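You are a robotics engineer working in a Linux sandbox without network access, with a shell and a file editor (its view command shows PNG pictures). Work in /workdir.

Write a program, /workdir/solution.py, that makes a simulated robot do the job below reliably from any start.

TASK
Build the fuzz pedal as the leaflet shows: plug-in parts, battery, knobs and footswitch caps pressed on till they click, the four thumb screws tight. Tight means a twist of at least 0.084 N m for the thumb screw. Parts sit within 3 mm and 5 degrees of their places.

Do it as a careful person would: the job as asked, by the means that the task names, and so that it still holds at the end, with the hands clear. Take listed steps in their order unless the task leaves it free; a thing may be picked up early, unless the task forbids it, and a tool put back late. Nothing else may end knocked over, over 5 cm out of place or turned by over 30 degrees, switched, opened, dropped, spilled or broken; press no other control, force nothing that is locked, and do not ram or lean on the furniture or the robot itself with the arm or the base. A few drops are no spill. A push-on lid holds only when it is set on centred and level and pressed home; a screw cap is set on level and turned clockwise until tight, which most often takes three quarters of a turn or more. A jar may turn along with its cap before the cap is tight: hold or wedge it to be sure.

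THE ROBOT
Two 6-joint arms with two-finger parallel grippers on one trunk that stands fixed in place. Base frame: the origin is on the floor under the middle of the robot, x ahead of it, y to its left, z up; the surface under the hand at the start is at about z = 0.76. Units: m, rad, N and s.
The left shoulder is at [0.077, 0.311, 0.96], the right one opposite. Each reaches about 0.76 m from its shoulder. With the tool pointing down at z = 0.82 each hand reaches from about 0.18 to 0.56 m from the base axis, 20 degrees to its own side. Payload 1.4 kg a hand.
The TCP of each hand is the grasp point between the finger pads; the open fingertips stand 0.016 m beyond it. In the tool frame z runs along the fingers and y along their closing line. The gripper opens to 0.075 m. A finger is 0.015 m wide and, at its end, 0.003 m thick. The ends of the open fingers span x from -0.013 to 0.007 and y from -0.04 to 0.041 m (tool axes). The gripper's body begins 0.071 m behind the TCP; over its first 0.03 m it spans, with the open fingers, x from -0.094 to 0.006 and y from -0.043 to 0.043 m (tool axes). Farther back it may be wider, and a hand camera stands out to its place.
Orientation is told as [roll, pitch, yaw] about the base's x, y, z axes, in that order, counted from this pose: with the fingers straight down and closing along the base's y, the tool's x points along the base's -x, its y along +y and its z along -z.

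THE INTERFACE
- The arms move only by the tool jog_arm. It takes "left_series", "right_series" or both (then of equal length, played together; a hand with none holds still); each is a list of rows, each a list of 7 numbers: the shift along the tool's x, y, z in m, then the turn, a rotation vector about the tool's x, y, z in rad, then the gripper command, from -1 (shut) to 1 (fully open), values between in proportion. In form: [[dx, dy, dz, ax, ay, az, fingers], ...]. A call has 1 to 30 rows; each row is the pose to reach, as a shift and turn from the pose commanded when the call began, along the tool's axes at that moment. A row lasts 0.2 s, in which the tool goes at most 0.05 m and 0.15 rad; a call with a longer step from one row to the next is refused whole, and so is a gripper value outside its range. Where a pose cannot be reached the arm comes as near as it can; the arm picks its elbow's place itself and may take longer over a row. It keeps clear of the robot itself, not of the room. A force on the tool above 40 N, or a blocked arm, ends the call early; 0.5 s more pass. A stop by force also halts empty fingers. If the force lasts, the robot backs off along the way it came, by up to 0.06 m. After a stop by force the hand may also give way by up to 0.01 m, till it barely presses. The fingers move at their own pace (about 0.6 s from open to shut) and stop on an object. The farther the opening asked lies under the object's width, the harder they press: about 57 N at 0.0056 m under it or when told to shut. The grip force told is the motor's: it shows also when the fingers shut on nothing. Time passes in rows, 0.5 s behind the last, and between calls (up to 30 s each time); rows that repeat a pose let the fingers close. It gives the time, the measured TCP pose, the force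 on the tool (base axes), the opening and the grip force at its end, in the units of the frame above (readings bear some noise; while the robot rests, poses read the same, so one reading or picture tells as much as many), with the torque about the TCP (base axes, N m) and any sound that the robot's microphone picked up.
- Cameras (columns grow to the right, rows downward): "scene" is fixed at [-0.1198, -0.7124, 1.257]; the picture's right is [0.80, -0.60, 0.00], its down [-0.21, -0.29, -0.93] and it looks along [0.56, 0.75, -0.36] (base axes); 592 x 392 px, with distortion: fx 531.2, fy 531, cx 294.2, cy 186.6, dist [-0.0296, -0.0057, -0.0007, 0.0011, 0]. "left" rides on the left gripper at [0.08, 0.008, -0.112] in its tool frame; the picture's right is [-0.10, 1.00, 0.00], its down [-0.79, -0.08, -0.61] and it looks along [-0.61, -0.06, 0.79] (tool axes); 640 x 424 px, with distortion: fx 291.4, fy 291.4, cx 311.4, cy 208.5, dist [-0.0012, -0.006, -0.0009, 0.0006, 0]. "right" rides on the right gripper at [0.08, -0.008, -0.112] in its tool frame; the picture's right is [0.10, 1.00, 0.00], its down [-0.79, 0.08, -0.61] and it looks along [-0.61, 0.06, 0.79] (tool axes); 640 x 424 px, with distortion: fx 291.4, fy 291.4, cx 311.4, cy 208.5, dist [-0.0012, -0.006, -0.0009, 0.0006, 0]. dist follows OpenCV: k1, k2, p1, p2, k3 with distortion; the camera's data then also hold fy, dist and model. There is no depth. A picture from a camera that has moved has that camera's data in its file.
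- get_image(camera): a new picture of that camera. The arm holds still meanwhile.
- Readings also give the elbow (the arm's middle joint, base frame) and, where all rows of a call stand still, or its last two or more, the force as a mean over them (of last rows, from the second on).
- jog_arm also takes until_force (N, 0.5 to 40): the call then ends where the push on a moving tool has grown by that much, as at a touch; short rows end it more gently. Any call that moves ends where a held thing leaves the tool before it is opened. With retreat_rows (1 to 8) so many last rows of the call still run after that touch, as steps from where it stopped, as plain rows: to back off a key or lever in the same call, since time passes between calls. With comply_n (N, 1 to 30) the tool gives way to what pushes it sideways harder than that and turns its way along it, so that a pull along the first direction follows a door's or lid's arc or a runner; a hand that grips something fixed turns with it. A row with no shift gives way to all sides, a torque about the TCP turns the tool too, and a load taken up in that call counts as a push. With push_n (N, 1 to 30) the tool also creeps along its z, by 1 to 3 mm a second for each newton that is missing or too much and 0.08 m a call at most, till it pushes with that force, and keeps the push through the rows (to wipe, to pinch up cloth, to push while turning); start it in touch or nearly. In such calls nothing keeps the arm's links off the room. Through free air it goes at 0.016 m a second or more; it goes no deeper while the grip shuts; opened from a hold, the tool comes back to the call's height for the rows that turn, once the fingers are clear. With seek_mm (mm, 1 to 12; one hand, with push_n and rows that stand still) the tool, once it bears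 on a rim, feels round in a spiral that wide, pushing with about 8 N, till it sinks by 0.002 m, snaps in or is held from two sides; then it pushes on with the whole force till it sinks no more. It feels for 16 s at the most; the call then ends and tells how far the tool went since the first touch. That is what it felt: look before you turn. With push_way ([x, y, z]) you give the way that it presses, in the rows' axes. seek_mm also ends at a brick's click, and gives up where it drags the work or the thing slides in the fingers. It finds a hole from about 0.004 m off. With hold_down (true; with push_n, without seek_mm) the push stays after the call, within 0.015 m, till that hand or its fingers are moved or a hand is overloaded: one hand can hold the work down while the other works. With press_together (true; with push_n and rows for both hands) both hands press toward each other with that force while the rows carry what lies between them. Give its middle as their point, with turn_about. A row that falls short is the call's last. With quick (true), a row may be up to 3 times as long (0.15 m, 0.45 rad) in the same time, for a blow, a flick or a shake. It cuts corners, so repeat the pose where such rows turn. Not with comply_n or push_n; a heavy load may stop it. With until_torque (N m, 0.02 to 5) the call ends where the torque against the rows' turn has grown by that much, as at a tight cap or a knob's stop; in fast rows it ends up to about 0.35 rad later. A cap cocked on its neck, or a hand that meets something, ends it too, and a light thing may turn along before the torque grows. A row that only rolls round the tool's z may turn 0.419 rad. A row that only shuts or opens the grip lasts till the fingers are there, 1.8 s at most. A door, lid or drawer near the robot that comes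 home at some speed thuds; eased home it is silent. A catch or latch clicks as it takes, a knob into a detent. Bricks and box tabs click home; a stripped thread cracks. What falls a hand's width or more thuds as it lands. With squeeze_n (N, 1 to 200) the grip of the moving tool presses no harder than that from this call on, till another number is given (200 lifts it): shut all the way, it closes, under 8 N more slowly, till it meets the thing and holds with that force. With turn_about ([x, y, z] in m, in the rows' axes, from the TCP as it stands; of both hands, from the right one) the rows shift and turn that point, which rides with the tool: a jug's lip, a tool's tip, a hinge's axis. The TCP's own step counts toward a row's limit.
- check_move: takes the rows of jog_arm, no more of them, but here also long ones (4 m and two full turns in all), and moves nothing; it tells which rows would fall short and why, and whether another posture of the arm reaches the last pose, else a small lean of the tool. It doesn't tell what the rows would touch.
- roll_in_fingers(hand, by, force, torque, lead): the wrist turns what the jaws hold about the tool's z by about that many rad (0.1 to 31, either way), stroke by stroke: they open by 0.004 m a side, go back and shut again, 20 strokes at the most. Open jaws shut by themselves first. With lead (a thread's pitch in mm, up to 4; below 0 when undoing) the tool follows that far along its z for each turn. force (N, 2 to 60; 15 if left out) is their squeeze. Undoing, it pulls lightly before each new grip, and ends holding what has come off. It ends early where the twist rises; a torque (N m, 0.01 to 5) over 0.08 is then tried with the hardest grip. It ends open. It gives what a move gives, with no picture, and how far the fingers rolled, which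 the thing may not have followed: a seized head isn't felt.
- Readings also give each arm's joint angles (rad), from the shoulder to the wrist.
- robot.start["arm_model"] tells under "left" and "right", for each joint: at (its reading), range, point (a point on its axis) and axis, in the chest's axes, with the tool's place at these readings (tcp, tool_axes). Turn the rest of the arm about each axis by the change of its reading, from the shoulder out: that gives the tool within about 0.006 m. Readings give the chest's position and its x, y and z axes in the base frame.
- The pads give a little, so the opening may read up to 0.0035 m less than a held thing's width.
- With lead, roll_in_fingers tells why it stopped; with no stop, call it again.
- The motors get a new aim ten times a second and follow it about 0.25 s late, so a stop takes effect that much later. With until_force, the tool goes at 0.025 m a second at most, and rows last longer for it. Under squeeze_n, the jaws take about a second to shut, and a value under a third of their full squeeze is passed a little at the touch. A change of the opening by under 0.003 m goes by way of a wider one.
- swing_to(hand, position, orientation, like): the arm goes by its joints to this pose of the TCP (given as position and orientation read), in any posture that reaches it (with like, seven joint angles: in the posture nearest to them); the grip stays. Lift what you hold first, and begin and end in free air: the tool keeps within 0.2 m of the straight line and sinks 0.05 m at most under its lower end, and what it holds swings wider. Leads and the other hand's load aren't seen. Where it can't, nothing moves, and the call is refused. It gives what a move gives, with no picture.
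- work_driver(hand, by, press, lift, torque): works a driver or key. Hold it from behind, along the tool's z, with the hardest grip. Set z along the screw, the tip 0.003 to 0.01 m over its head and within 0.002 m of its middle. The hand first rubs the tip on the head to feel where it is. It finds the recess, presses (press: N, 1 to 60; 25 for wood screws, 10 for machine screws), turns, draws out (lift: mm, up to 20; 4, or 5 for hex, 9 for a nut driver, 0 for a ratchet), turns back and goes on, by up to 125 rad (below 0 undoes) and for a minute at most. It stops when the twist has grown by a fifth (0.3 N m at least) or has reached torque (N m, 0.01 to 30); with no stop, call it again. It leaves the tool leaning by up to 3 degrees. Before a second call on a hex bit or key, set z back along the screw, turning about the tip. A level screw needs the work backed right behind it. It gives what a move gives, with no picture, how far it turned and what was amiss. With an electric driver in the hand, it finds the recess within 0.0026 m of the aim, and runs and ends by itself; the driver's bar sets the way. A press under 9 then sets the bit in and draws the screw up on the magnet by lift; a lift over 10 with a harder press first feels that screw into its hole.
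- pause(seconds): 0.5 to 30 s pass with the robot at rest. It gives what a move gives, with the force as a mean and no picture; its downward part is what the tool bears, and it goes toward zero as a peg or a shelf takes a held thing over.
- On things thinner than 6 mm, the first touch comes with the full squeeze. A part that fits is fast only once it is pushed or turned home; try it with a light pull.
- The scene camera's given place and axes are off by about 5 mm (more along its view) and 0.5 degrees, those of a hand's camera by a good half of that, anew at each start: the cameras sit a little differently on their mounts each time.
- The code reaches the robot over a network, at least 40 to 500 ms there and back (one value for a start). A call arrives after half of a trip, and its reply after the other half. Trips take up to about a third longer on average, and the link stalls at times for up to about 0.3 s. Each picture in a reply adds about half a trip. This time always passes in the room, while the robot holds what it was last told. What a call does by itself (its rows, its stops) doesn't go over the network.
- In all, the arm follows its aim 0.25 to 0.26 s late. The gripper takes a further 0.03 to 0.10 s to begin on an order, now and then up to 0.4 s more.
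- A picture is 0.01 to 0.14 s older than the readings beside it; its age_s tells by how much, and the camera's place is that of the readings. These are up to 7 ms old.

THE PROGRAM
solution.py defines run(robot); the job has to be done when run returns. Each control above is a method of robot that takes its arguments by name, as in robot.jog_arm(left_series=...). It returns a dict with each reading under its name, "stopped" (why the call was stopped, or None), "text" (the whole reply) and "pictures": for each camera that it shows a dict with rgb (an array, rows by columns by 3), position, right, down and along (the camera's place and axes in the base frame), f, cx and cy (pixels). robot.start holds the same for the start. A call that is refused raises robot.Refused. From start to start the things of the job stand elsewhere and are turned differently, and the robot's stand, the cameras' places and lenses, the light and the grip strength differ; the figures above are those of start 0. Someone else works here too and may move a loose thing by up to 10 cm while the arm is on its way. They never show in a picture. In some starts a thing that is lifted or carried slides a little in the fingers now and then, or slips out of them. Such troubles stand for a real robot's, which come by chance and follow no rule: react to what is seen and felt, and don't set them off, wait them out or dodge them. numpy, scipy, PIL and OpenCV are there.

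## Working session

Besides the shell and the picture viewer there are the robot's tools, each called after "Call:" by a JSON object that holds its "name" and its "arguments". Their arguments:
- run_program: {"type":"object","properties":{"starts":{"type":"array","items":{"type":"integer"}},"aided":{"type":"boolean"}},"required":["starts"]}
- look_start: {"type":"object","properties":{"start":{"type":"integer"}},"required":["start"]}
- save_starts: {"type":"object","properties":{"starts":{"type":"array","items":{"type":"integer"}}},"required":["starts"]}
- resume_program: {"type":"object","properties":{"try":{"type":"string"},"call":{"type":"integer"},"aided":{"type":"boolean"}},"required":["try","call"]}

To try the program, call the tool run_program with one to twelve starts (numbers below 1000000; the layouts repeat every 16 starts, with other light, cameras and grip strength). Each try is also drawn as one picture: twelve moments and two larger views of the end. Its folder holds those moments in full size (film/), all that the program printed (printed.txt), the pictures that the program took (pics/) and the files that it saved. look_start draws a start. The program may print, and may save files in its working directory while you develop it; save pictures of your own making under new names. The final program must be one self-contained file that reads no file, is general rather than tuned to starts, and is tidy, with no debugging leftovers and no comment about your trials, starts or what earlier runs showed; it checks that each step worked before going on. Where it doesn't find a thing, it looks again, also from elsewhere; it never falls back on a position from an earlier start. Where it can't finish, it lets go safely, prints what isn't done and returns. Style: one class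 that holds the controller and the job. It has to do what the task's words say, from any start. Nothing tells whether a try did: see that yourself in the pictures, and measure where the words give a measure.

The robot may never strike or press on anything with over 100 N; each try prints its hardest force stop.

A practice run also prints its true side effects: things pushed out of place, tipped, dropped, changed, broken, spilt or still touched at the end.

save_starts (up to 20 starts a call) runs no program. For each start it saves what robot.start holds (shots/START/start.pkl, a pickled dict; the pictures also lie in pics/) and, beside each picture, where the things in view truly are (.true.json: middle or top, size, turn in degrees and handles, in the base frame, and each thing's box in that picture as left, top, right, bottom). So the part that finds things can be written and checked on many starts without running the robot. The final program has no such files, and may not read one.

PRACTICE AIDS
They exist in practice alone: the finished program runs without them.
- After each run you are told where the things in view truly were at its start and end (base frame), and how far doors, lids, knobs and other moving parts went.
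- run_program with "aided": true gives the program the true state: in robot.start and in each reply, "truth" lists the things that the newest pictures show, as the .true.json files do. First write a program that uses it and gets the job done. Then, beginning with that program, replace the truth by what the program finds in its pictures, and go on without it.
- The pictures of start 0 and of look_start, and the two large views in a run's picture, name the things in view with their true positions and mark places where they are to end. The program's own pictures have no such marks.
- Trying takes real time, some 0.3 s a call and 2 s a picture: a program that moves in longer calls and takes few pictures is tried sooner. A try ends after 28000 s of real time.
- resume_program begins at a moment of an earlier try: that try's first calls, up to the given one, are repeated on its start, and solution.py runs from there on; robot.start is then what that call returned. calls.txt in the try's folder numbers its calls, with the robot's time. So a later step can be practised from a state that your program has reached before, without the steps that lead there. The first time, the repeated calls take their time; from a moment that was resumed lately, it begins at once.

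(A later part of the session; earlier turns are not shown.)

View /workdir/v/n3.png

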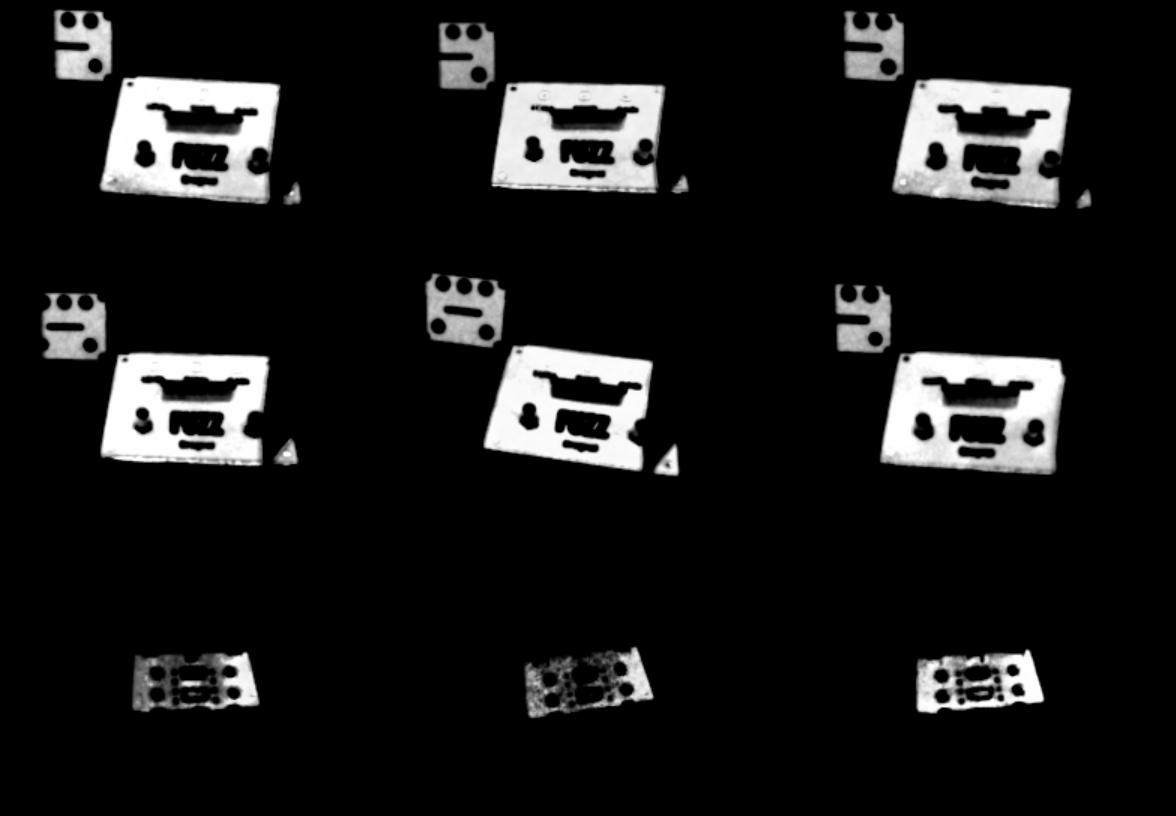

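```bash
cd /workdir/dev; cat > e1.py <<'EOF'
from ed import *
cut('b_sight','def make_view(picture):','def edge_field',
'''def edge_directions(rgb):
    down, across = np.gradient(np.sqrt(rgb + 8), axis=(0, 1))
    strongest = cv2.dilate((across ** 2 + down ** 2).sum(2), np.ones((3, 3)))[..., None]
    field = np.dstack([(across ** 2 - down ** 2).sum(2), 2 * (across * down).sum(2)]) / (strongest + 0.01)
    return cv2.GaussianBlur(1.5 * field, (0, 0), 0.7)


def make_view(picture):
    """A picture without lens distortion, with the camera's pose as it was read and a field of edge directions."""
    matrix = np.array([[picture["f"], 0, picture["cx"]], [0, picture.get("fy", picture["f"]), picture["cy"]], [0, 0, 1]])
    rgb = cv2.undistort(np.ascontiguousarray(picture["rgb"]), matrix, np.array(picture.get("dist", [0.0] * 5), float))
    rgb = cv2.GaussianBlur(rgb.astype(np.float32), (0, 0), 0.6)
    axes = turn(turn_of(np.array([picture["right"], picture["down"], picture["along"]]).T))
    return Record(name="view", rgb=rgb, fields={0: edge_directions(rgb)}, focal=np.diag(matrix)[:2], centre=matrix[:2, 2],
                  size=np.array(rgb.shape[1::-1]), read=frame(picture["position"], axes))


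def stencil(view, colour):
    """The view with only the patches of this colour left in it."""
    rgb = np.dstack([cv2.GaussianBlur(ramp(tint(view, colour), 0.3, 0.6), (0, 0), 0.8) * 30 + 50] * 3)
    return Record(**{**vars(view), "rgb": rgb, "fields": {0: edge_directions(rgb)}})


''')
sub('d_belief','''        sights = [(view, self.blockers(view, thing, thing.pose[:3, 3]))]
        fit = match(sights, thing.shape, thing.pose, 1.5 * covariance)
''','''        fit = self.fit([view], thing, thing.pose, 1.5 * covariance)
''','''wider = match(sights, thing.shape, thing.pose, 4 * covariance + doubt(2, 1.5, 0.5, 1))''','''wider = self.fit([view], thing, thing.pose, 4 * covariance + doubt(2, 1.5, 0.5, 1))''',
'''    def measure(self, view, thing):''','''    def fit(self, views, thing, pose, covariance):
        """Fits the thing to the views; a poorly known panel is first placed by its colour, which its shadow lacks."""
        sights = [(view, self.blockers(view, thing, pose[:3, 3])) for view in views]
        if thing.name == "panel" and np.trace(covariance[:3, :3]) > (4 * MM) ** 2:
            pose = match([(stencil(view, "purple"), blockers) for view, blockers in sights], thing.shape, pose, covariance).pose
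            covariance = np.linalg.inv(np.linalg.inv(covariance) + np.linalg.inv(doubt(1.2, 2, 1, 0.7)))
        return match(sights, thing.shape, pose, covariance)

    def measure(self, view, thing):''')
sub('e_find','''        fits = [match([(view, self.blockers(view, thing, pose[:3, 3])) for view in views], thing.shape, pose, covariance)
                for _, pose in sorted(rated, key=lambda pair: -pair[0])[:10 if plate else 5]]
''','''        fits = [self.fit(views, thing, pose, covariance) for _, pose in sorted(rated, key=lambda pair: -pair[0])[:10 if plate else 5]]
''')
EOF
python3 e1.py; (python3 s5.py '02[45]*right' > /tmp/r1.txt 2>&1 &  python3 s5.py '026*right' > /tmp/r2.txt 2>&1; wait); cat /tmp/r1.txt /tmp/r2.txt
```

```text
024_start11_right  [panel 1 z794] +65/136/4 +73/90/1 +70/306/4 +68/322/3 +58/303/3 +68/54/1 +68/56/0 [ tray 1 z786] z801 y1 [ 0.  -1.2 -0.  -0.1 -1.2  3. ] 8s
024_start1_right   [panel 1 z793] +57/175/3 +76/97/1 +69/307/3 +62/332/3 +61/287/3 +61/83/2 +70/75/1 [ tray 1 z782] z797 y-0 [-0.  -0.7 -0.  -0.6  1.  -0.5] 6s
024_start2_right   [panel 1 z792] +63/206/2 +69/117/2 +70/310/1 +66/330/2 +57/295/2 +63/70/2 +71/58/2 [ tray 1 z785] z800 y-1 [-0.  -0.9  0.2  1.4  1.6  1. ] 7s
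024_start4_right   [panel 1 z793] +65/213/2 +68/127/3 +65/317/2 +63/333/3 +60/322/2 +58/109/1 +67/78/1 [ tray 1 z786] z801 y-1 [ 0.  -1.2  0.2  0.9  1.2 -1.5] 6s
024_start6_right   [panel 1 z793] +61/232/1 +69/141/4 +69/304/3 +67/333/4 +61/312/3 +68/93/3 +62/107/4 [ tray 1 z785] z801 y-0 [ 0.2 -0.6 -0.3  1.9  1.2  3.4] 7s
024_start8_right   [panel 1 z791] +66/194/1 +70/119/3 +70/304/1 +67/319/3 +58/314/3 +54/86/4 +68/103/4 [ tray 1 z786] z800 y0 [ 0.2 -0.7 -0.7  4.5  0.8  3.6] 7s
025_start32_right  [panel 1 z796] +61/183/4 +69/102/1 +69/311/3 +63/334/3 +61/281/3 +59/96/2 +64/72/1 [ tray 1 z783] z798 y-3 [-0.  -0.4 -0.6 -1.8  0.3 -0.9] 6s
025_start35_right  [panel 1 z759] -42/184/7 +51/134/5 +44/313/4 +42/332/4 -24/327/4 -34/138/5 -33/115/1 [ tray 0] z768 y-177 [ 0.5 -0.4  1.6  8.1 -3.4 -2.4] 8s
025_start37_right  [panel 1 z794] +68/155/3 +71/102/2 +68/304/2 +68/318/2 +59/300/2 +71/59/2 +70/58/2 [ tray 1 z784] z799 y1 [ 0.1 -1.1  0.5  0.1  0.2  2.8] 6s
025_start38_right  [panel 1 z793] +59/232/1 +69/134/3 +70/304/4 +64/330/3 +59/310/3 +66/88/3 +60/107/4 [ tray 1 z786] z801 y-0 [ 0.1 -0.4 -0.3  2.1  1.1  3.1] 7s
025_start41_right  [panel 1 z792] +64/212/2 +73/113/1 +72/308/2 +65/333/2 +64/292/2 +59/105/2 +70/94/1 [ tray 1 z784] z798 y-1 [ 0.  -1.2  0.3 -0.9  1.8 -0.8] 7s
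025_start42_right  [panel 1 z795] +71/132/4 +69/106/2 +67/304/5 +60/328/2 +61/277/2 +62/71/1 +65/67/2 [ tray 1 z780] z794 y2 [-0.  -0.4 -0.9 -2.3  1.5 -1.5] 6s
025_start43_right  [panel 1 z795] +67/129/5 +77/65/1 +70/302/5 +66/317/1 +56/283/1 . +74/48/1 [ tray 1 z787] z802 y1 [-0.1 -1.2 -0.4  0.5 -1.4  2.7] 6s
025_start44_right  [panel 1 z800] +64/155/3 +72/98/2 +68/293/6 +64/321/4 +59/315/3 +78/43/2 +73/52/2 [ tray 1 z784] z798 y0 [-0.1 -0.  -2.6 -4.5 -0.1  2. ] 7s
025_start45_right  [panel 1 z791] +58/151/3 +72/86/2 +72/309/3 +65/324/2 +60/286/3 +65/61/2 +67/62/1 [ tray 1 z782] z797 y-0 [ 0.3 -1.   0.5  0.1  0.5  2.3] 6s
025_start47_right  [panel 1 z792] +62/173/5 +73/117/2 +69/311/6 +61/332/3 +62/297/2 +59/117/2 +70/81/1 [ tray 1 z784] z798 y0 [-0.  -1.   0.3  0.4 -0.8 -2.1] 5s
026_start48_right  [panel 1 z795] +58/174/3 +72/126/3 +72/312/3 +66/332/2 +68/281/3 +59/96/1 +62/151/3 [ tray 1 z783] z798 y-3 [-0.  -1.1 -0.1 -2.4  0.6 -0.7] 7s
026_start49_right  [panel 1 z793] +60/153/6 +72/95/1 +68/305/6 +64/320/3 +57/301/2 +66/61/2 +67/59/1 [ tray 1 z782] z796 y-0 [-0.  -0.8  0.1 -0.8  1.4 -0.4] 7s
026_start51_right  [panel 1 z789] +71/131/5 +75/90/1 +71/296/6 +72/314/2 +59/298/4 +85/75/3 +79/50/2 [ tray 1 z784] z798 y-0 [ 0.  -0.2 -0.8  4.9 -0.7  0.7] 6s
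026_start52_right  [panel 1 z793] +61/258/1 +69/141/4 +66/307/3 +59/333/3 +57/327/2 +60/123/3 +63/134/3 [ tray 1 z783] z798 y-1 [ 0.1 -0.5  0.   0.8  1.1 -1.8] 7s
026_start55_right  [panel 1 z792] +64/196/3 +74/111/3 +69/304/3 +70/328/1 +64/312/3 +79/87/3 +65/161/4 [ tray 1 z785] z801 y2 [-0.1 -0.9  0.1  0.1 -2.4  2.3] 7s
026_start56_right  [panel 1 z791] +56/148/3 +72/92/2 +70/302/3 +63/321/3 +59/291/3 +66/57/3 +71/56/2 [ tray 1 z785] z801 y-1 [ 0.1 -0.  -1.3  4.7  1.1  4.4] 7s
026_start57_right  [panel 1 z792] +61/182/1 +72/98/1 +67/307/1 +62/335/2 +59/285/2 +56/91/2 +65/76/2 [ tray 1 z783] z797 y-1 [-0.  -0.8 -0.1 -1.   1.9 -0.7] 7s
026_start58_right  [panel 1 z795] +65/166/2 +74/99/2 +70/300/2 +64/322/2 +63/293/2 +68/58/1 +70/68/1 [ tray 1 z781] z795 y1 [ 0.1 -0.6 -0.6 -3.2  1.7 -1.2] 6s
026_start60_right  [panel 1 z800] +67/212/1 +70/165/3 +71/315/3 +67/332/2 +60/312/4 +77/48/3 +67/141/4 [ tray 1 z784] z798 y0 [-0.1 -0.2 -2.5 -5.2 -0.   1.4] 6s
026_start61_right  [panel 1 z792] +67/258/2 +75/142/4 +74/312/5 +70/330/2 +65/310/5 +68/100/2 +70/103/13 [ tray 1 z785] z800 y2 [ 0.1 -0.7  0.1  0.8 -0.2 -0. ] 6s
026_start62_right  [panel 1 z795] +63/248/2 +66/189/5 +67/319/4 +67/337/3 +63/330/2 +75/107/2 +70/145/3 [ tray 1 z785] z800 y-0 [ 0.  -0.3 -0.8 -0.3  2.1 -2.6] 6s
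```

```bash
cd /workdir/dev; cat > e2.py <<'EOF'
from ed import *
cut('d_belief','    def fit(self, views','    def measure(',
'''    def fit(self, views, thing, pose, covariance):
        """Fits the thing to the views; a poorly known panel is also placed and judged by its colour, which its shadow lacks."""
        sights = [(view, self.blockers(view, thing, pose[:3, 3])) for view in views]
        fits = [match(sights, thing.shape, pose, covariance)]
        if thing.name == "panel" and np.trace(covariance[:3, :3]) > (4 * MM) ** 2:
            stencils, prior = [(stencil(view, "purple"), blockers) for view, blockers in sights], np.linalg.inv(covariance)
            rough = match(stencils, thing.shape, pose, covariance).pose
            fits.append(match(sights, thing.shape, rough, np.linalg.inv(prior + np.linalg.inv(doubt(1.2, 2, 1, 0.7)))))
            for fit in fits:
                step = step_between(pose, fit.pose)
                fit.merit += match(stencils, thing.shape, fit.pose, doubt(0.2, 0.2, 0.1, 0.1)).merit - step @ prior @ step / 2
        return max(fits, key=lambda fit: fit.merit)

''')
sub('b_sight','''    rgb = np.dstack([cv2.GaussianBlur(ramp(tint(view, colour), 0.3, 0.6), (0, 0), 0.8) * 30 + 50] * 3)
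    return Record(**{**vars(view), "rgb": rgb, "fields": {0: edge_directions(rgb)}})
''','''    rgb = np.dstack([cv2.GaussianBlur(ramp(tint(view, colour), 0.3, 0.6), (0, 0), 0.8) * 30 + 50] * 3)
    return Record(**{**vars(view), "rgb": rgb, "fields": {0: edge_directions(rgb)}})
''')
EOF
python3 e2.py; (python3 s5.py '02[45]*right' > /tmp/r1.txt 2>&1 &  python3 s5.py '026*right' > /tmp/r2.txt 2>&1; wait); cat /tmp/r1.txt /tmp/r2.txt
```

```text
024_start11_right  [panel 1 z794] +65/135/4 +73/90/1 +70/306/4 +68/322/3 +58/303/3 +68/54/1 +68/56/0 [ tray 1 z786] z801 y1 [ 0.  -1.2 -0.  -0.1 -1.3  3. ] 9s
024_start1_right   [panel 1 z793] +57/175/3 +76/97/1 +69/307/3 +62/332/3 +61/287/3 +61/83/2 +70/75/1 [ tray 1 z782] z797 y-0 [-0.  -0.7 -0.  -0.6  1.  -0.5] 7s
024_start2_right   [panel 1 z792] +63/206/2 +69/117/2 +70/310/1 +66/330/2 +57/295/2 +63/70/2 +71/58/2 [ tray 1 z785] z800 y-1 [-0.  -0.9  0.2  1.4  1.6  1. ] 7s
024_start4_right   [panel 1 z793] +65/213/2 +68/127/3 +65/317/2 +63/333/3 +60/322/2 +58/108/1 +67/78/1 [ tray 1 z786] z801 y-1 [ 0.  -1.2  0.2  0.9  1.2 -1.5] 7s
024_start6_right   [panel 1 z792] +62/232/1 +69/141/4 +69/305/2 +67/333/4 +61/312/2 +68/93/3 +63/105/4 [ tray 1 z786] z801 y-0 [ 0.2 -0.6 -0.4  2.   1.2  3.4] 8s
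024_start8_right   [panel 1 z791] +67/194/1 +70/119/3 +70/304/1 +67/319/3 +58/314/3 +54/84/4 +68/103/4 [ tray 1 z786] z800 y0 [ 0.1 -0.7 -0.7  4.5  0.7  3.5] 7s
025_start32_right  [panel 1 z796] +64/194/3 +69/102/1 +69/311/1 +63/334/2 +61/281/3 +57/96/2 +64/72/1 [ tray 1 z783] z798 y-3 [-0.  -0.7 -0.3 -2.2  0.4 -0.9] 7s
025_start35_right  [panel 1 z759] -36/186/4 +51/134/5 +44/313/4 +42/332/4 -24/327/4 -34/138/5 -33/115/1 [ tray 0] z768 y-177 [ 0.5 -0.4  1.6  8.1 -3.4 -2.4] 9s
025_start37_right  [panel 1 z794] +68/155/3 +71/102/2 +68/304/2 +68/318/2 +59/300/2 +71/59/2 +70/58/2 [ tray 1 z784] z799 y1 [ 0.1 -1.1  0.5  0.1  0.2  2.8] 7s
025_start38_right  [panel 1 z793] +59/232/1 +68/139/3 +70/304/2 +64/330/2 +58/310/3 +66/89/3 +58/106/4 [ tray 1 z786] z801 y-0 [ 0.  -0.8  0.   1.6  1.3  3.4] 7s
025_start41_right  [panel 1 z793] +65/212/2 +73/113/1 +72/308/2 +65/333/2 +64/292/2 +59/105/2 +70/94/1 [ tray 1 z784] z798 y-1 [ 0.  -1.2  0.3 -0.9  1.8 -0.8] 6s
025_start42_right  [panel 1 z795] +71/132/4 +69/106/2 +67/304/5 +60/328/2 +61/277/2 +62/71/1 +65/67/2 [ tray 1 z780] z794 y2 [-0.  -0.4 -0.9 -2.2  1.5 -1.6] 7s
025_start43_right  [panel 1 z795] +67/129/5 +77/65/1 +70/302/5 +66/317/1 +56/283/1 . +74/48/1 [ tray 1 z787] z802 y1 [-0.1 -1.2 -0.4  0.5 -1.4  2.7] 6s
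025_start44_right  [panel 1 z800] +64/155/3 +72/98/2 +68/293/6 +64/321/5 +59/315/4 +79/42/2 +73/51/2 [ tray 0] z804 y1 [-0.2 -0.7 -2.6 -3.6 -0.5  1.5] 7s
025_start45_right  [panel 1 z791] +58/151/3 +72/86/2 +72/309/3 +65/324/2 +60/286/3 +65/61/2 +67/62/1 [ tray 1 z782] z797 y-0 [ 0.3 -1.   0.5  0.1  0.5  2.3] 7s
025_start47_right  [panel 1 z792] +62/173/5 +73/117/2 +69/311/6 +61/332/2 +62/297/2 +59/117/2 +70/81/1 [ tray 1 z784] z798 y0 [-0.  -1.   0.3  0.4 -0.8 -2.1] 6s
026_start48_right  [panel 1 z795] +58/171/2 +74/115/2 +72/312/3 +67/332/2 +68/281/3 +59/95/1 +63/150/3 [ tray 1 z784] z798 y-3 [-0.  -0.7 -0.5 -1.9  0.3 -1.1] 8s
026_start49_right  [panel 1 z793] +62/164/3 +72/96/1 +68/305/1 +64/320/2 +57/301/3 +66/60/1 +67/59/1 [ tray 1 z782] z797 y-0 [-0.  -0.7  0.1 -1.   1.2 -0.4] 7s
026_start51_right  [panel 1 z789] +71/131/5 +75/90/1 +71/296/6 +72/314/2 +59/298/4 +85/75/3 +79/50/2 [ tray 1 z784] z798 y-0 [ 0.  -0.2 -0.8  4.9 -0.7  0.7] 7s
026_start52_right  [panel 1 z793] +61/258/2 +69/139/4 +66/307/3 +59/333/3 +57/327/2 +60/123/3 +63/134/3 [ tray 1 z783] z798 y-1 [ 0.1 -0.5 -0.   0.9  1.1 -1.8] 8s
026_start55_right  [panel 1 z792] +64/196/3 +74/111/3 +69/304/3 +70/328/1 +64/312/3 +79/87/3 +65/161/4 [ tray 1 z785] z801 y2 [-0.1 -0.9  0.2  0.1 -2.4  2.3] 8s
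026_start56_right  [panel 1 z791] +58/155/2 +72/92/3 +70/302/1 +62/321/3 +60/291/3 +66/58/3 +71/56/2 [ tray 1 z785] z801 y-1 [ 0.1 -0.2 -1.   4.4  1.1  4.4] 8s
026_start57_right  [panel 1 z792] +61/182/1 +72/98/1 +67/307/1 +62/335/2 +59/285/2 +56/91/2 +65/76/2 [ tray 1 z783] z797 y-1 [-0.  -0.7 -0.1 -1.   1.9 -0.7] 7s
026_start58_right  [panel 1 z795] +65/166/2 +74/99/2 +70/300/2 +64/322/2 +63/293/2 +68/58/1 +70/68/1 [ tray 1 z781] z795 y1 [ 0.1 -0.6 -0.7 -3.2  1.7 -1.1] 9s
026_start60_right  [panel 1 z800] +67/212/1 +70/165/3 +71/315/3 +67/332/2 +60/312/4 +77/48/3 +67/141/4 [ tray 1 z784] z798 y0 [-0.1 -0.2 -2.5 -5.2 -0.   1.4] 7s
026_start61_right  [panel 1 z792] +67/258/2 +75/142/4 +74/312/5 +70/330/2 +65/310/5 +68/100/2 +70/103/13 [ tray 1 z785] z800 y2 [ 0.1 -0.7  0.1  0.8 -0.2 -0. ] 7s
026_start62_right  [panel 1 z795] +62/248/2 +66/189/5 +67/319/4 +67/337/3 +63/330/2 +76/107/2 +70/145/3 [ tray 1 z785] z800 y-0 [ 0.  -0.2 -0.8 -0.3  2.1 -2.5] 8s
```

```bash
cd /workdir/dev; cat > s8.py <<'EOF'
from s5 import *
f1=P.fit
def f(b,views,t,pose,cov):
    r=f1(b,views,t,pose,cov); print('  start',ps(pose),'->',ps(r.pose),f'{r.merit:.0f} s{r.support:.2f} n{r.count}',np.sqrt(np.diag(cov))/[MM,MM,MM,DEG,DEG,DEG]); return r
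P.fit=f
b,h=load(f'/workdir/sv/{sys.argv[1]}.pkl'); b.find_plate(h)
EOF
python3 s8.py 025_start35_right; python3 s8.py 026_start51_right
```

```text
  start [ 463.79 -194.17  951.75] yaw -180.0 tilt 176.5 -> [ 466.72 -194.58  950.19] yaw -179.8 tilt 176.6 42 s0.80 n106 [3.71 3.74 3.7  0.29 0.29 0.29]
  start [ 605.   -205.    823.79] yaw 82.5 tilt 0.0 -> [ 611.26 -201.86  807.3 ] yaw 92.3 tilt 9.8 31 s0.18 n353 [ 4.    4.   16.18  4.48  4.48  3.5 ]
  start [ 605.   -205.    823.79] yaw -97.5 tilt 0.0 -> [ 615.94 -200.37  801.91] yaw -88.2 tilt 8.8 29 s0.19 n364 [ 4.    4.   16.18  4.48  4.48  3.5 ]
  start [ 610.   -205.    823.79] yaw 82.5 tilt 0.0 -> [ 611.88 -201.72  806.68] yaw 92.4 tilt 9.7 32 s0.18 n354 [ 4.    4.   16.18  4.48  4.48  3.5 ]
  start [ 610.   -205.    823.79] yaw -97.5 tilt 0.0 -> [ 616.66 -200.23  801.11] yaw -88.1 tilt 8.7 31 s0.19 n364 [ 4.    4.   16.18  4.48  4.48  3.5 ]
  start [ 635.   -205.    773.79] yaw -15.0 tilt 0.0 -> [ 641.03 -204.41  768.27] yaw -2.6 tilt 14.1 51 s0.31 n344 [ 4.    4.   16.18  4.48  4.48  3.5 ]
  start [ 635.   -205.    773.79] yaw 165.0 tilt 0.0 -> [ 633.58 -207.26  777.17] yaw 178.5 tilt 10.6 60 s0.38 n332 [ 4.    4.   16.18  4.48  4.48  3.5 ]
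  start [ 630.   -205.    773.79] yaw 172.5 tilt 0.0 -> [ 632.28 -207.64  778.59] yaw 178.7 tilt 10.1 66 s0.42 n322 [ 4.    4.   16.18  4.48  4.48  3.5 ]
  start [ 630.   -205.    773.79] yaw -7.5 tilt 0.0 -> [ 633.23 -206.89  777.53] yaw -1.6 tilt 10.5 64 s0.33 n332 [ 4.    4.   16.18  4.48  4.48  3.5 ]
  start [ 625.   -205.    798.79] yaw 75.0 tilt 0.0 -> [ 618.9  -213.5   796.51] yaw 81.9 tilt 9.2 -3 s0.11 n342 [ 4.    4.   16.18  4.48  4.48  3.5 ]
  start [ 625.   -205.    798.79] yaw -105.0 tilt 0.0 -> [ 615.56 -209.97  800.07] yaw -98.8 tilt 9.3 -1 s0.14 n343 [ 4.    4.   16.18  4.48  4.48  3.5 ]
  start [ 463.5  -195.16  951.97] yaw -179.9 tilt 176.7 -> [ 463.41 -193.35  949.68] yaw -180.0 tilt 176.7 45 s0.83 n106 [3.71 3.74 3.7  0.29 0.29 0.29]
  start [ 605.   -205.    823.87] yaw 82.5 tilt 0.0 -> [ 607.55 -204.59  810.45] yaw 82.4 tilt 11.1 9 s0.13 n349 [ 4.    4.   16.17  4.48  4.48  3.5 ]
  start [ 605.   -205.    823.87] yaw -97.5 tilt 0.0 -> [ 609.66 -206.48  808.93] yaw -92.4 tilt 9.9 21 s0.16 n347 [ 4.    4.   16.17  4.48  4.48  3.5 ]
  start [ 625.   -210.    798.87] yaw 82.5 tilt 0.0 -> [ 619.98 -213.11  795.19] yaw 83.0 tilt 8.0 5 s0.12 n337 [ 4.    4.   16.17  4.48  4.48  3.5 ]
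  start [ 625.   -210.    798.87] yaw -97.5 tilt 0.0 -> [ 616.67 -206.55  800.91] yaw -93.3 tilt 8.8 16 s0.14 n353 [ 4.    4.   16.17  4.48  4.48  3.5 ]
  start [ 610.   -205.    798.87] yaw 0.0 tilt 0.0 -> [ 614.12 -213.16  799.61] yaw -0.1 tilt 3.7 97 s0.68 n311 [ 4.    4.   16.17  4.48  4.48  3.5 ]
  start [ 610.   -205.    798.87] yaw 180.0 tilt 0.0 -> [ 613.94 -213.17  799.84] yaw 179.9 tilt 3.7 82 s0.50 n311 [ 4.    4.   16.17  4.48  4.48  3.5 ]
  start [ 625.   -205.    798.87] yaw 75.0 tilt 0.0 -> [ 618.58 -210.34  797.35] yaw 80.8 tilt 10.3 -0 s0.11 n342 [ 4.    4.   16.17  4.48  4.48  3.5 ]
  start [ 625.   -205.    798.87] yaw -105.0 tilt 0.0 -> [ 618.2  -207.15  798.95] yaw -94.4 tilt 8.9 10 s0.13 n365 [ 4.    4.   16.17  4.48  4.48  3.5 ]
  start [ 520.   -200.    823.87] yaw 90.0 tilt 0.0 -> [ 513.38 -202.25  846.48] yaw 91.0 tilt 2.1 -1 s0.31 n363 [ 4.    4.   16.17  4.48  4.48  3.5 ]
  start [ 520.   -200.    823.87] yaw -90.0 tilt 0.0 -> [ 512.57 -202.39  848.31] yaw -89.0 tilt 1.1 0 s0.32 n365 [ 4.    4.   16.17  4.48  4.48  3.5 ]
```

```bash
cd /workdir/dev; python3 - <<'EOF'
from ed import *
sub('/workdir/dev/s5.py',"r=Seq(start,seq)\n","""r=Seq(start,reorder(seq) if d<'/workdir/runs/027' else seq)
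""","def load(path):","""def reorder(seq):
    segs=[[]]
    for c in seq:
        segs[-1].append(c)
        if c[0]=='get_image': segs.append([])
    return sum((segs[k] for k in (0,3,4,5,6,7,1,2)),[])
def load(path):""")
sub('c_const','''TRAY_VIEWS = ((-0.03, 0, 0, 0.22), (-0.05, 0.045, -30, 0.17), (0.04, 0.045, -25, 0.17), (0.05, 0, 0, 0.18),
              (0.04, -0.045, 35, 0.17), (-0.05, -0.045, 40, 0.17), (-0.06, 0, 0, 0.17))''',
'''TRAY_VIEWS = ((0.04, 0.045, -25, 0.17), (0.05, 0, 0, 0.18), (0.04, -0.045, 35, 0.17), (-0.05, -0.045, 40, 0.17),
              (-0.06, 0, 0, 0.17), (-0.03, 0, 0, 0.22), (-0.05, 0.045, -30, 0.17))''')
EOF
(python3 s5.py '02[45]*right' > /tmp/r1.txt 2>&1 &  python3 s5.py '026*right' > /tmp/r2.txt 2>&1; wait); cat /tmp/r1.txt /tmp/r2.txt
```

```text
024_start11_right  [panel 1 z794] +70/307/3 +67/321/2 +58/303/3 +68/54/1 +68/56/0 +64/133/7 +47/96/3 [ tray 1 z786] z801 y0 [-0.1 -1.6  0.2 -0.2 -1.2  3.4] 8s
024_start1_right   [panel 1 z793] +69/307/2 +62/331/5 +61/287/3 +59/90/2 +70/75/1 +57/168/5 +76/97/1 [ tray 1 z783] z798 y-1 [ 0.  -0.6 -0.4 -0.2  1.2 -0. ] 7s
024_start2_right   [panel 1 z792] +70/310/2 +66/329/3 +57/294/2 +65/69/2 +69/58/2 +64/204/3 +69/121/3 [ tray 1 z785] z800 y-1 [-0.1 -0.9  0.2  1.5  1.7  1.3] 7s
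024_start4_right   [panel 1 z793] +65/317/2 +63/333/3 +60/320/2 +58/107/1 +67/78/1 +65/213/4 +68/127/3 [ tray 1 z786] z801 y-1 [-0.1 -1.2  0.1  0.9  1.4 -1.2] 7s
024_start6_right   [panel 1 z792] +69/304/2 +67/333/2 +61/312/2 +68/92/2 +62/105/4 +62/229/4 +65/145/3 [ tray 1 z786] z801 y-1 [-0.1 -0.7 -0.3  2.   1.5  3.7] 8s
024_start8_right   [panel 1 z791] +70/304/3 +67/319/1 +58/315/3 +68/86/4 +67/103/2 +67/193/3 +70/119/4 [ tray 1 z787] z802 y-1 [ 0.1 -0.1 -1.2  4.6  0.9  4.4] 7s
025_start32_right  [panel 1 z796] +69/311/1 +63/334/3 +61/280/2 +58/94/2 +64/71/1 +60/181/3 +69/102/1 [ tray 1 z783] z798 y-3 [-0.  -0.7 -0.4 -2.1  0.4 -0.8] 6s
025_start35_right  [panel 1 z759] +44/313/4 +42/332/3 -25/327/6 +46/168/4 +44/114/2 -36/189/5 +51/136/14 [ tray 0] z766 y174 [ 0.9 -0.   2.5  7.9 -3.3  7.3] 8s
025_start37_right  [panel 1 z794] +69/302/3 +68/318/2 +59/300/3 +72/59/3 +71/58/2 +68/156/9 +53/110/3 [ tray 1 z784] z799 y-0 [-0.1 -1.2  0.2  0.6  0.2  3.3] 7s
025_start38_right  [panel 1 z793] +70/304/3 +64/330/2 +58/310/3 +66/88/2 +57/106/4 +46/220/4 +67/134/3 [ tray 1 z786] z802 y-1 [-0.3 -0.8 -0.3  2.1  1.1  3.5] 7s
025_start41_right  [panel 1 z793] +72/308/1 +65/331/4 +64/292/3 +60/105/2 +70/94/2 +65/213/4 +73/113/2 [ tray 1 z784] z799 y-1 [ 0.  -1.2  0.2 -1.   1.8 -0.7] 7s
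025_start42_right  [panel 1 z795] +67/304/2 +60/328/4 +61/277/3 +63/71/1 +60/67/3 +66/133/4 +67/111/2 [ tray 1 z780] z796 y2 [ 0.1 -0.3 -0.8 -3.1  1.4 -1.5] 7s
025_start43_right  [panel 1 z795] +70/302/3 +66/316/2 +56/282/2 . +75/48/1 +67/132/6 +62/67/3 [ tray 1 z787] z802 y0 [-0.1 -1.4 -0.2  0.1 -1.1  3.5] 7s
025_start44_right  [panel 1 z800] +68/292/3 +64/321/2 +59/315/3 +77/44/2 +73/52/2 +64/166/3 +73/100/1 [ tray 1 z783] z798 y-0 [-0.1 -0.3 -2.2 -5.7  0.1  2.4] 7s
025_start45_right  [panel 1 z791] +72/309/3 +65/325/2 +60/286/2 +66/61/1 +68/62/1 +57/139/5 +74/85/1 [ tray 1 z782] z798 y-1 [-0.2 -0.9  0.1  0.6  0.8  2.8] 6s
025_start47_right  [panel 1 z792] +69/311/2 +61/333/3 +62/297/2 +59/118/2 +70/82/1 +59/173/4 +70/121/2 [ tray 1 z784] z799 y0 [-0.2 -0.8 -0.1  0.7 -0.8 -1.9] 6s
026_start48_right  [panel 1 z795] +72/311/2 +66/332/4 +68/281/3 +59/96/2 +61/154/3 +59/175/3 +70/127/4 [ tray 1 z783] z799 y-3 [ 0.  -1.2  0.1 -2.8  0.6 -0.6] 7s
026_start49_right  [panel 1 z793] +68/306/1 +64/320/4 +57/299/3 +67/60/2 +67/59/1 +62/164/3 +72/96/2 [ tray 1 z782] z797 y-1 [-0.1 -0.8  0.2 -1.1  1.3 -0.1] 7s
026_start51_right  [panel 1 z789] +71/296/2 +72/314/2 +59/298/3 +84/75/3 +79/49/3 +70/142/4 +75/91/2 [ tray 1 z783] z799 y-1 [-0.  -0.1 -0.7  4.6 -0.5  0.9] 6s
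026_start52_right  [panel 1 z793] +66/307/1 +59/333/4 +57/327/2 +60/121/2 +64/133/3 +61/258/2 +68/147/3 [ tray 1 z783] z798 y-1 [-0.1 -0.9  0.1  0.3  1.4 -1.2] 7s
026_start55_right  [panel 1 z792] +69/304/2 +70/328/2 +65/311/3 +80/87/3 +65/161/4 +67/182/5 +74/110/3 [ tray 1 z786] z801 y1 [-0.1 -0.9 -0.   0.5 -2.4  2.6] 7s
026_start56_right  [panel 1 z791] +70/302/3 +63/321/3 +60/291/2 +66/57/2 +71/56/2 +57/155/2 +72/94/3 [ tray 1 z785] z801 y-1 [ 0.1 -0.4 -0.9  4.2  1.1  4.8] 6s
026_start57_right  [panel 1 z792] +67/307/2 +62/335/5 +59/285/3 +57/92/2 +65/76/2 +62/182/3 +72/98/2 [ tray 1 z783] z798 y-1 [ 0.1 -0.8 -0.1 -1.1  2.  -0.6] 6s
026_start58_right  [panel 1 z795] +70/300/1 +64/322/4 +63/291/2 +69/58/1 +71/67/2 +65/162/3 +74/98/2 [ tray 1 z781] z796 y1 [ 0.2 -0.8 -0.3 -3.6  1.6 -1. ] 6s
026_start60_right  [panel 1 z800] +71/314/2 +67/332/2 +60/312/4 +81/48/2 +67/140/5 +66/203/2 +70/164/2 [ tray 1 z784] z800 y1 [-0.1 -0.5 -1.9 -5.9 -0.2  1. ] 6s
026_start61_right  [panel 1 z792] +75/312/2 +70/330/2 +65/310/3 +76/106/2 +66/119/4 +67/260/3 +72/149/3 [ tray 1 z785] z800 y-1 [-0.2 -1.4  0.2  0.7  1.   2.8] 7s
026_start62_right  [panel 1 z795] +67/319/3 +67/337/2 +63/330/2 +73/109/2 +68/148/3 +62/249/3 +66/187/5 [ tray 1 z785] z801 y-0 [ 0.  -0.3 -0.9 -0.3  2.1 -2.4] 7s
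```

```bash
cd /workdir/dev; cat > e3.py <<'EOF'
from ed import *
sub('d_belief','''held=None, adrift=False, upset=False)
        self.estimate[hand.slot][12:] = JOINT_SAG
        self.covariance[hand.slot, hand.slot] = np.diag(np.square([*JOINT_OFFSET, *JOINT_SLACK, *JOINT_SAG_DOUBT]))
        self.hands.append(hand)
        self.refresh()
        hand.camera = self.add("camera")
        self.put(hand.camera, hand, hand.pose @ hand.mount, doubt(3, 3, 0.22, 0.22))
        return hand
''','''held=None, adrift=False, upset=False,
                      camera=self.add("camera"), searches=0)
        self.hands.append(hand)
        self.forget_errors(hand)
        return hand

    def forget_errors(self, hand):
        """Starts the estimate of the arm's and its camera's errors afresh."""
        self.estimate[hand.slot] = np.r_[np.zeros(12), JOINT_SAG]
        self.covariance[hand.slot] = self.covariance[:, hand.slot] = 0
        self.covariance[hand.slot, hand.slot] = np.diag(np.square([*JOINT_OFFSET, *JOINT_SLACK, *JOINT_SAG_DOUBT]))
        self.refresh()
        self.put(hand.camera, hand, hand.pose @ hand.mount, doubt(3, 3, 0.22, 0.22))
''')
sub('h_job','''        """Finds the board or the panel, on its tray or else on the table."""
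        plate, side = hand.plate, np.sign(hand.arm.base[1])
        spots = [(0.58, 0.2 * side), (0.56, 0.12 * side), (0.56, 0.28 * side), (0.4, 0.2 * side), (0.4, 0.04 * side)]
        if plate.pose is not None:
            spots.insert(0, plate.pose[:2, 3].copy())
        for x, y in spots:
            views = self.tour(hand, [self.raised(hand, frame((max(x - 0.13, 0.3), y, 0.955), TOOL_DOWN))])
            if self.find_outline(plate, views, (x, y), (0.1, 0.1), np.arange(0, 360, 7.5) * DEG):
''','''        """Finds the board or the panel, on its tray or else on the table; it is kept in sight below the fingertips."""
        plate, bearing = hand.plate, (0, 20, -20)[hand.searches % 3] * DEG
        hand.searches += 1
        spots = [] if plate.pose is None else [plate.pose[:2, 3].copy()]
        for x, y in spots + list(PLATE_AREAS * np.sign(hand.arm.base[:2])):
            views = self.tour(hand, [self.viewpoint(hand, np.array([x + 0.08, y, TABLE_HEIGHT + 0.04]), bearing, 0.34, 16 * DEG)])
            if self.find_outline(plate, views, (x, y), (0.1, 0.1), np.arange(0, 360, 7.5) * DEG):
''','''        """Finds the hand's tray and the parts on it."""
        plate, tray = hand.plate, hand.tray
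''','''        """Finds the hand's tray and the parts on it, and with them the arm's errors."""
        plate, tray = hand.plate, hand.tray
        for thing in [plate, tray, *hand.parts]:
            thing.pose = None
        self.forget_errors(hand)
''')
sub('c_const','''# Where else a part is looked for, with y toward the hand's own side.
''','''# Where a plate is looked for, and where else a part, with y toward the hand's own side.
PLATE_AREAS = np.array([(0.58, 0.2), (0.56, 0.12), (0.56, 0.28), (0.4, 0.2), (0.4, 0.04)])
''')
sub('e_find','''            rated += [(scores[index], nudged(pose, steps[index])) for index in np.argsort(-scores)[:2]]''',
'''            rated += [(scores[index], nudged(pose, steps[index])) for index in np.argsort(-scores)[:1 if plate else 2]]''',
'[:10 if plate else 5]','[:14 if plate else 5]')
sub('/workdir/dev/runner.py',"    for t in b.things: t.shape","    for h in b.hands: h.searches=getattr(h,'searches',0)\n    for t in b.things: t.shape")
EOF
python3 e3.py; cat > s9.py <<'EOF'
from s5 import *
b,h=load('/workdir/sv/026_start61_left.pkl')
for h in b.hands:
  for x,y in PLATE_AREAS*np.sign(h.arm.base[:2]):
    for be in (0,20,-20):
        T=b.viewpoint(h,np.array([x+0.08,y,0.8]),be*DEG,0.34,16*DEG); C=T@h.mount
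        v=Record(pose=C,focal=np.array([291,291]),centre=np.array([311,208]))
        print(h.side,x,y,be,ps(T),round(float(joint_room(h.arm,joints_for(h.arm,T))),2),project(v,[(x,y,0.8),(x+.06,y,.8),(x-.06,y,.8)]).round().tolist(),project(v,apply(T,FINGERTIPS)).round())
EOF
python3 s9.py
cat > x15.py <<'EOF'
from tr import *
def run(robot):
    b=PedalBuilder(Logged(robot))
    for h in b.hands:
        checkpoint(b); say(b,'===== survey',h.side)
        b.find_plate(h); z=h.plate.pose[2,3]; v=b.scan_tray(h,h.plate.pose[:2,3]-(0.05,0))
        print(h.side,round(z*1000),ps(h.plate.pose),bool(v),end=' | ')
EOF
cat ../solution.py
```

```text
left 0.58 0.2 0 [511.2  216.38 937.06] yaw 170.5 tilt 164.0 0.43 [[308.0, 132.0], [323.0, 174.0], [288.0, 73.0]] [310. 181.]
left 0.58 0.2 20 [514.08 179.69 939.6 ] yaw -168.7 tilt 164.0 0.38 [[337.0, 129.0], [329.0, 173.0], [348.0, 67.0]] [310. 181.]
left 0.58 0.2 -20 [520.6  252.04 938.04] yaw 149.8 tilt 164.0 0.43 [[284.0, 143.0], [317.0, 176.0], [239.0, 99.0]] [310. 181.]
left 0.56 0.12 0 [494.79 156.37 937.06] yaw 162.8 tilt 164.0 0.44 [[298.0, 135.0], [320.0, 174.0], [266.0, 81.0]] [310. 181.]
left 0.56 0.12 20 [492.67 119.63 939.6 ] yaw -176.5 tilt 164.0 0.39 [[325.0, 129.0], [326.0, 173.0], [324.0, 66.0]] [310. 181.]
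left 0.56 0.12 -20 [508.93 190.43 938.04] yaw 142.0 tilt 164.0 0.43 [[276.0, 149.0], [315.0, 177.0], [224.0, 113.0]] [310. 181.]
left 0.56 0.28 0 [490.34 276.85 937.06] yaw 178.0 tilt 164.0 0.51 [[319.0, 130.0], [325.0, 173.0], [311.0, 68.0]] [310. 181.]
left 0.56 0.28 20 [497.97 240.85 939.6 ] yaw -161.2 tilt 164.0 0.49 [[348.0, 131.0], [331.0, 174.0], [371.0, 71.0]] [310. 181.]
left 0.56 0.28 -20 [495.01 313.43 938.04] yaw 157.3 tilt 164.0 0.51 [[293.0, 138.0], [319.0, 175.0], [256.0, 87.0]] [310. 181.]
left 0.4 0.2 0 [332.67 226.53 937.06] yaw 166.6 tilt 164.0 0.66 [[303.0, 133.0], [321.0, 174.0], [277.0, 77.0]] [310. 181.]
left 0.4 0.2 20 [333.03 189.73 939.6 ] yaw -172.6 tilt 164.0 0.65 [[331.0, 129.0], [327.0, 173.0], [336.0, 66.0]] [310. 181.]
left 0.4 0.2 -20 [344.49 261.46 938.04] yaw 145.9 tilt 164.0 0.66 [[279.0, 146.0], [316.0, 177.0], [231.0, 106.0]] [310. 181.]
left 0.4 0.04 0 [348.54 111.6  937.06] yaw 148.3 tilt 164.0 0.64 [[280.0, 144.0], [316.0, 176.0], [233.0, 101.0]] [310. 181.]
left 0.4 0.04 20 [337.28  76.56 939.6 ] yaw 169.0 tilt 164.0 0.62 [[304.0, 131.0], [322.0, 173.0], [280.0, 72.0]] [310. 181.]
left 0.4 0.04 -20 [370.76 141.03 938.04] yaw 127.5 tilt 164.0 0.64 [[264.0, 162.0], [312.0, 180.0], [205.0, 140.0]] [310. 181.]
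right 0.58 -0.2 0 [ 510.01 -216.48  935.64] yaw -170.5 tilt 164.0 0.44 [[313.0, 132.0], [299.0, 174.0], [333.0, 73.0]] [313. 178.]
right 0.58 -0.2 20 [ 519.55 -252.66  936.63] yaw -149.8 tilt 164.0 0.44 [[338.0, 143.0], [305.0, 176.0], [383.0, 99.0]] [313. 178.]
right 0.58 -0.2 -20 [ 512.92 -179.26  938.22] yaw 168.7 tilt 164.0 0.4 [[285.0, 130.0], [293.0, 173.0], [274.0, 67.0]] [313. 178.]
right 0.56 -0.12 0 [ 493.62 -156.63  935.64] yaw -162.8 tilt 164.0 0.45 [[324.0, 135.0], [302.0, 175.0], [355.0, 81.0]] [313. 178.]
right 0.56 -0.12 20 [ 507.97 -191.18  936.63] yaw -142.0 tilt 164.0 0.44 [[346.0, 149.0], [307.0, 177.0], [398.0, 113.0]] [313. 178.]
right 0.56 -0.12 -20 [ 491.47 -119.35  938.22] yaw 176.5 tilt 164.0 0.41 [[297.0, 129.0], [296.0, 173.0], [298.0, 66.0]] [313. 178.]
right 0.56 -0.28 0 [ 489.14 -276.8   935.64] yaw -178.0 tilt 164.0 0.52 [[303.0, 130.0], [297.0, 174.0], [311.0, 69.0]] [313. 178.]
right 0.56 -0.28 20 [ 493.89 -313.91  936.63] yaw -157.3 tilt 164.0 0.52 [[329.0, 138.0], [303.0, 175.0], [366.0, 88.0]] [313. 178.]
right 0.56 -0.28 -20 [ 496.88 -240.27  938.22] yaw 161.2 tilt 164.0 0.49 [[274.0, 131.0], [291.0, 174.0], [251.0, 71.0]] [313. 178.]
right 0.4 -0.2 0 [ 331.49 -226.73  935.64] yaw -166.6 tilt 164.0 0.66 [[319.0, 134.0], [301.0, 174.0], [345.0, 77.0]] [313. 178.]
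right 0.4 -0.2 20 [ 343.49 -262.17  936.63] yaw -145.9 tilt 164.0 0.66 [[343.0, 146.0], [306.0, 177.0], [391.0, 106.0]] [313. 178.]
right 0.4 -0.2 -20 [ 331.84 -189.39  938.22] yaw 172.7 tilt 164.0 0.66 [[291.0, 129.0], [295.0, 173.0], [286.0, 66.0]] [313. 178.]
right 0.4 -0.04 0 [ 347.47 -112.15  935.64] yaw -148.2 tilt 164.0 0.65 [[342.0, 144.0], [306.0, 176.0], [389.0, 101.0]] [313. 178.]
right 0.4 -0.04 20 [ 370.02 -142.    936.63] yaw -127.5 tilt 164.0 0.64 [[358.0, 162.0], [310.0, 180.0], [417.0, 140.0]] [313. 178.]
right 0.4 -0.04 -20 [336.05 -76.6  938.22] yaw -169.0 tilt 164.0 0.63 [[318.0, 131.0], [300.0, 174.0], [342.0, 73.0]] [313. 178.]
import sys
sys.path.insert(0, "/workdir/dev")
from x14 import run
```

```bash
cd /workdir; sed -i 's/x14/x15/' solution.py
```

```text
(no output)
```

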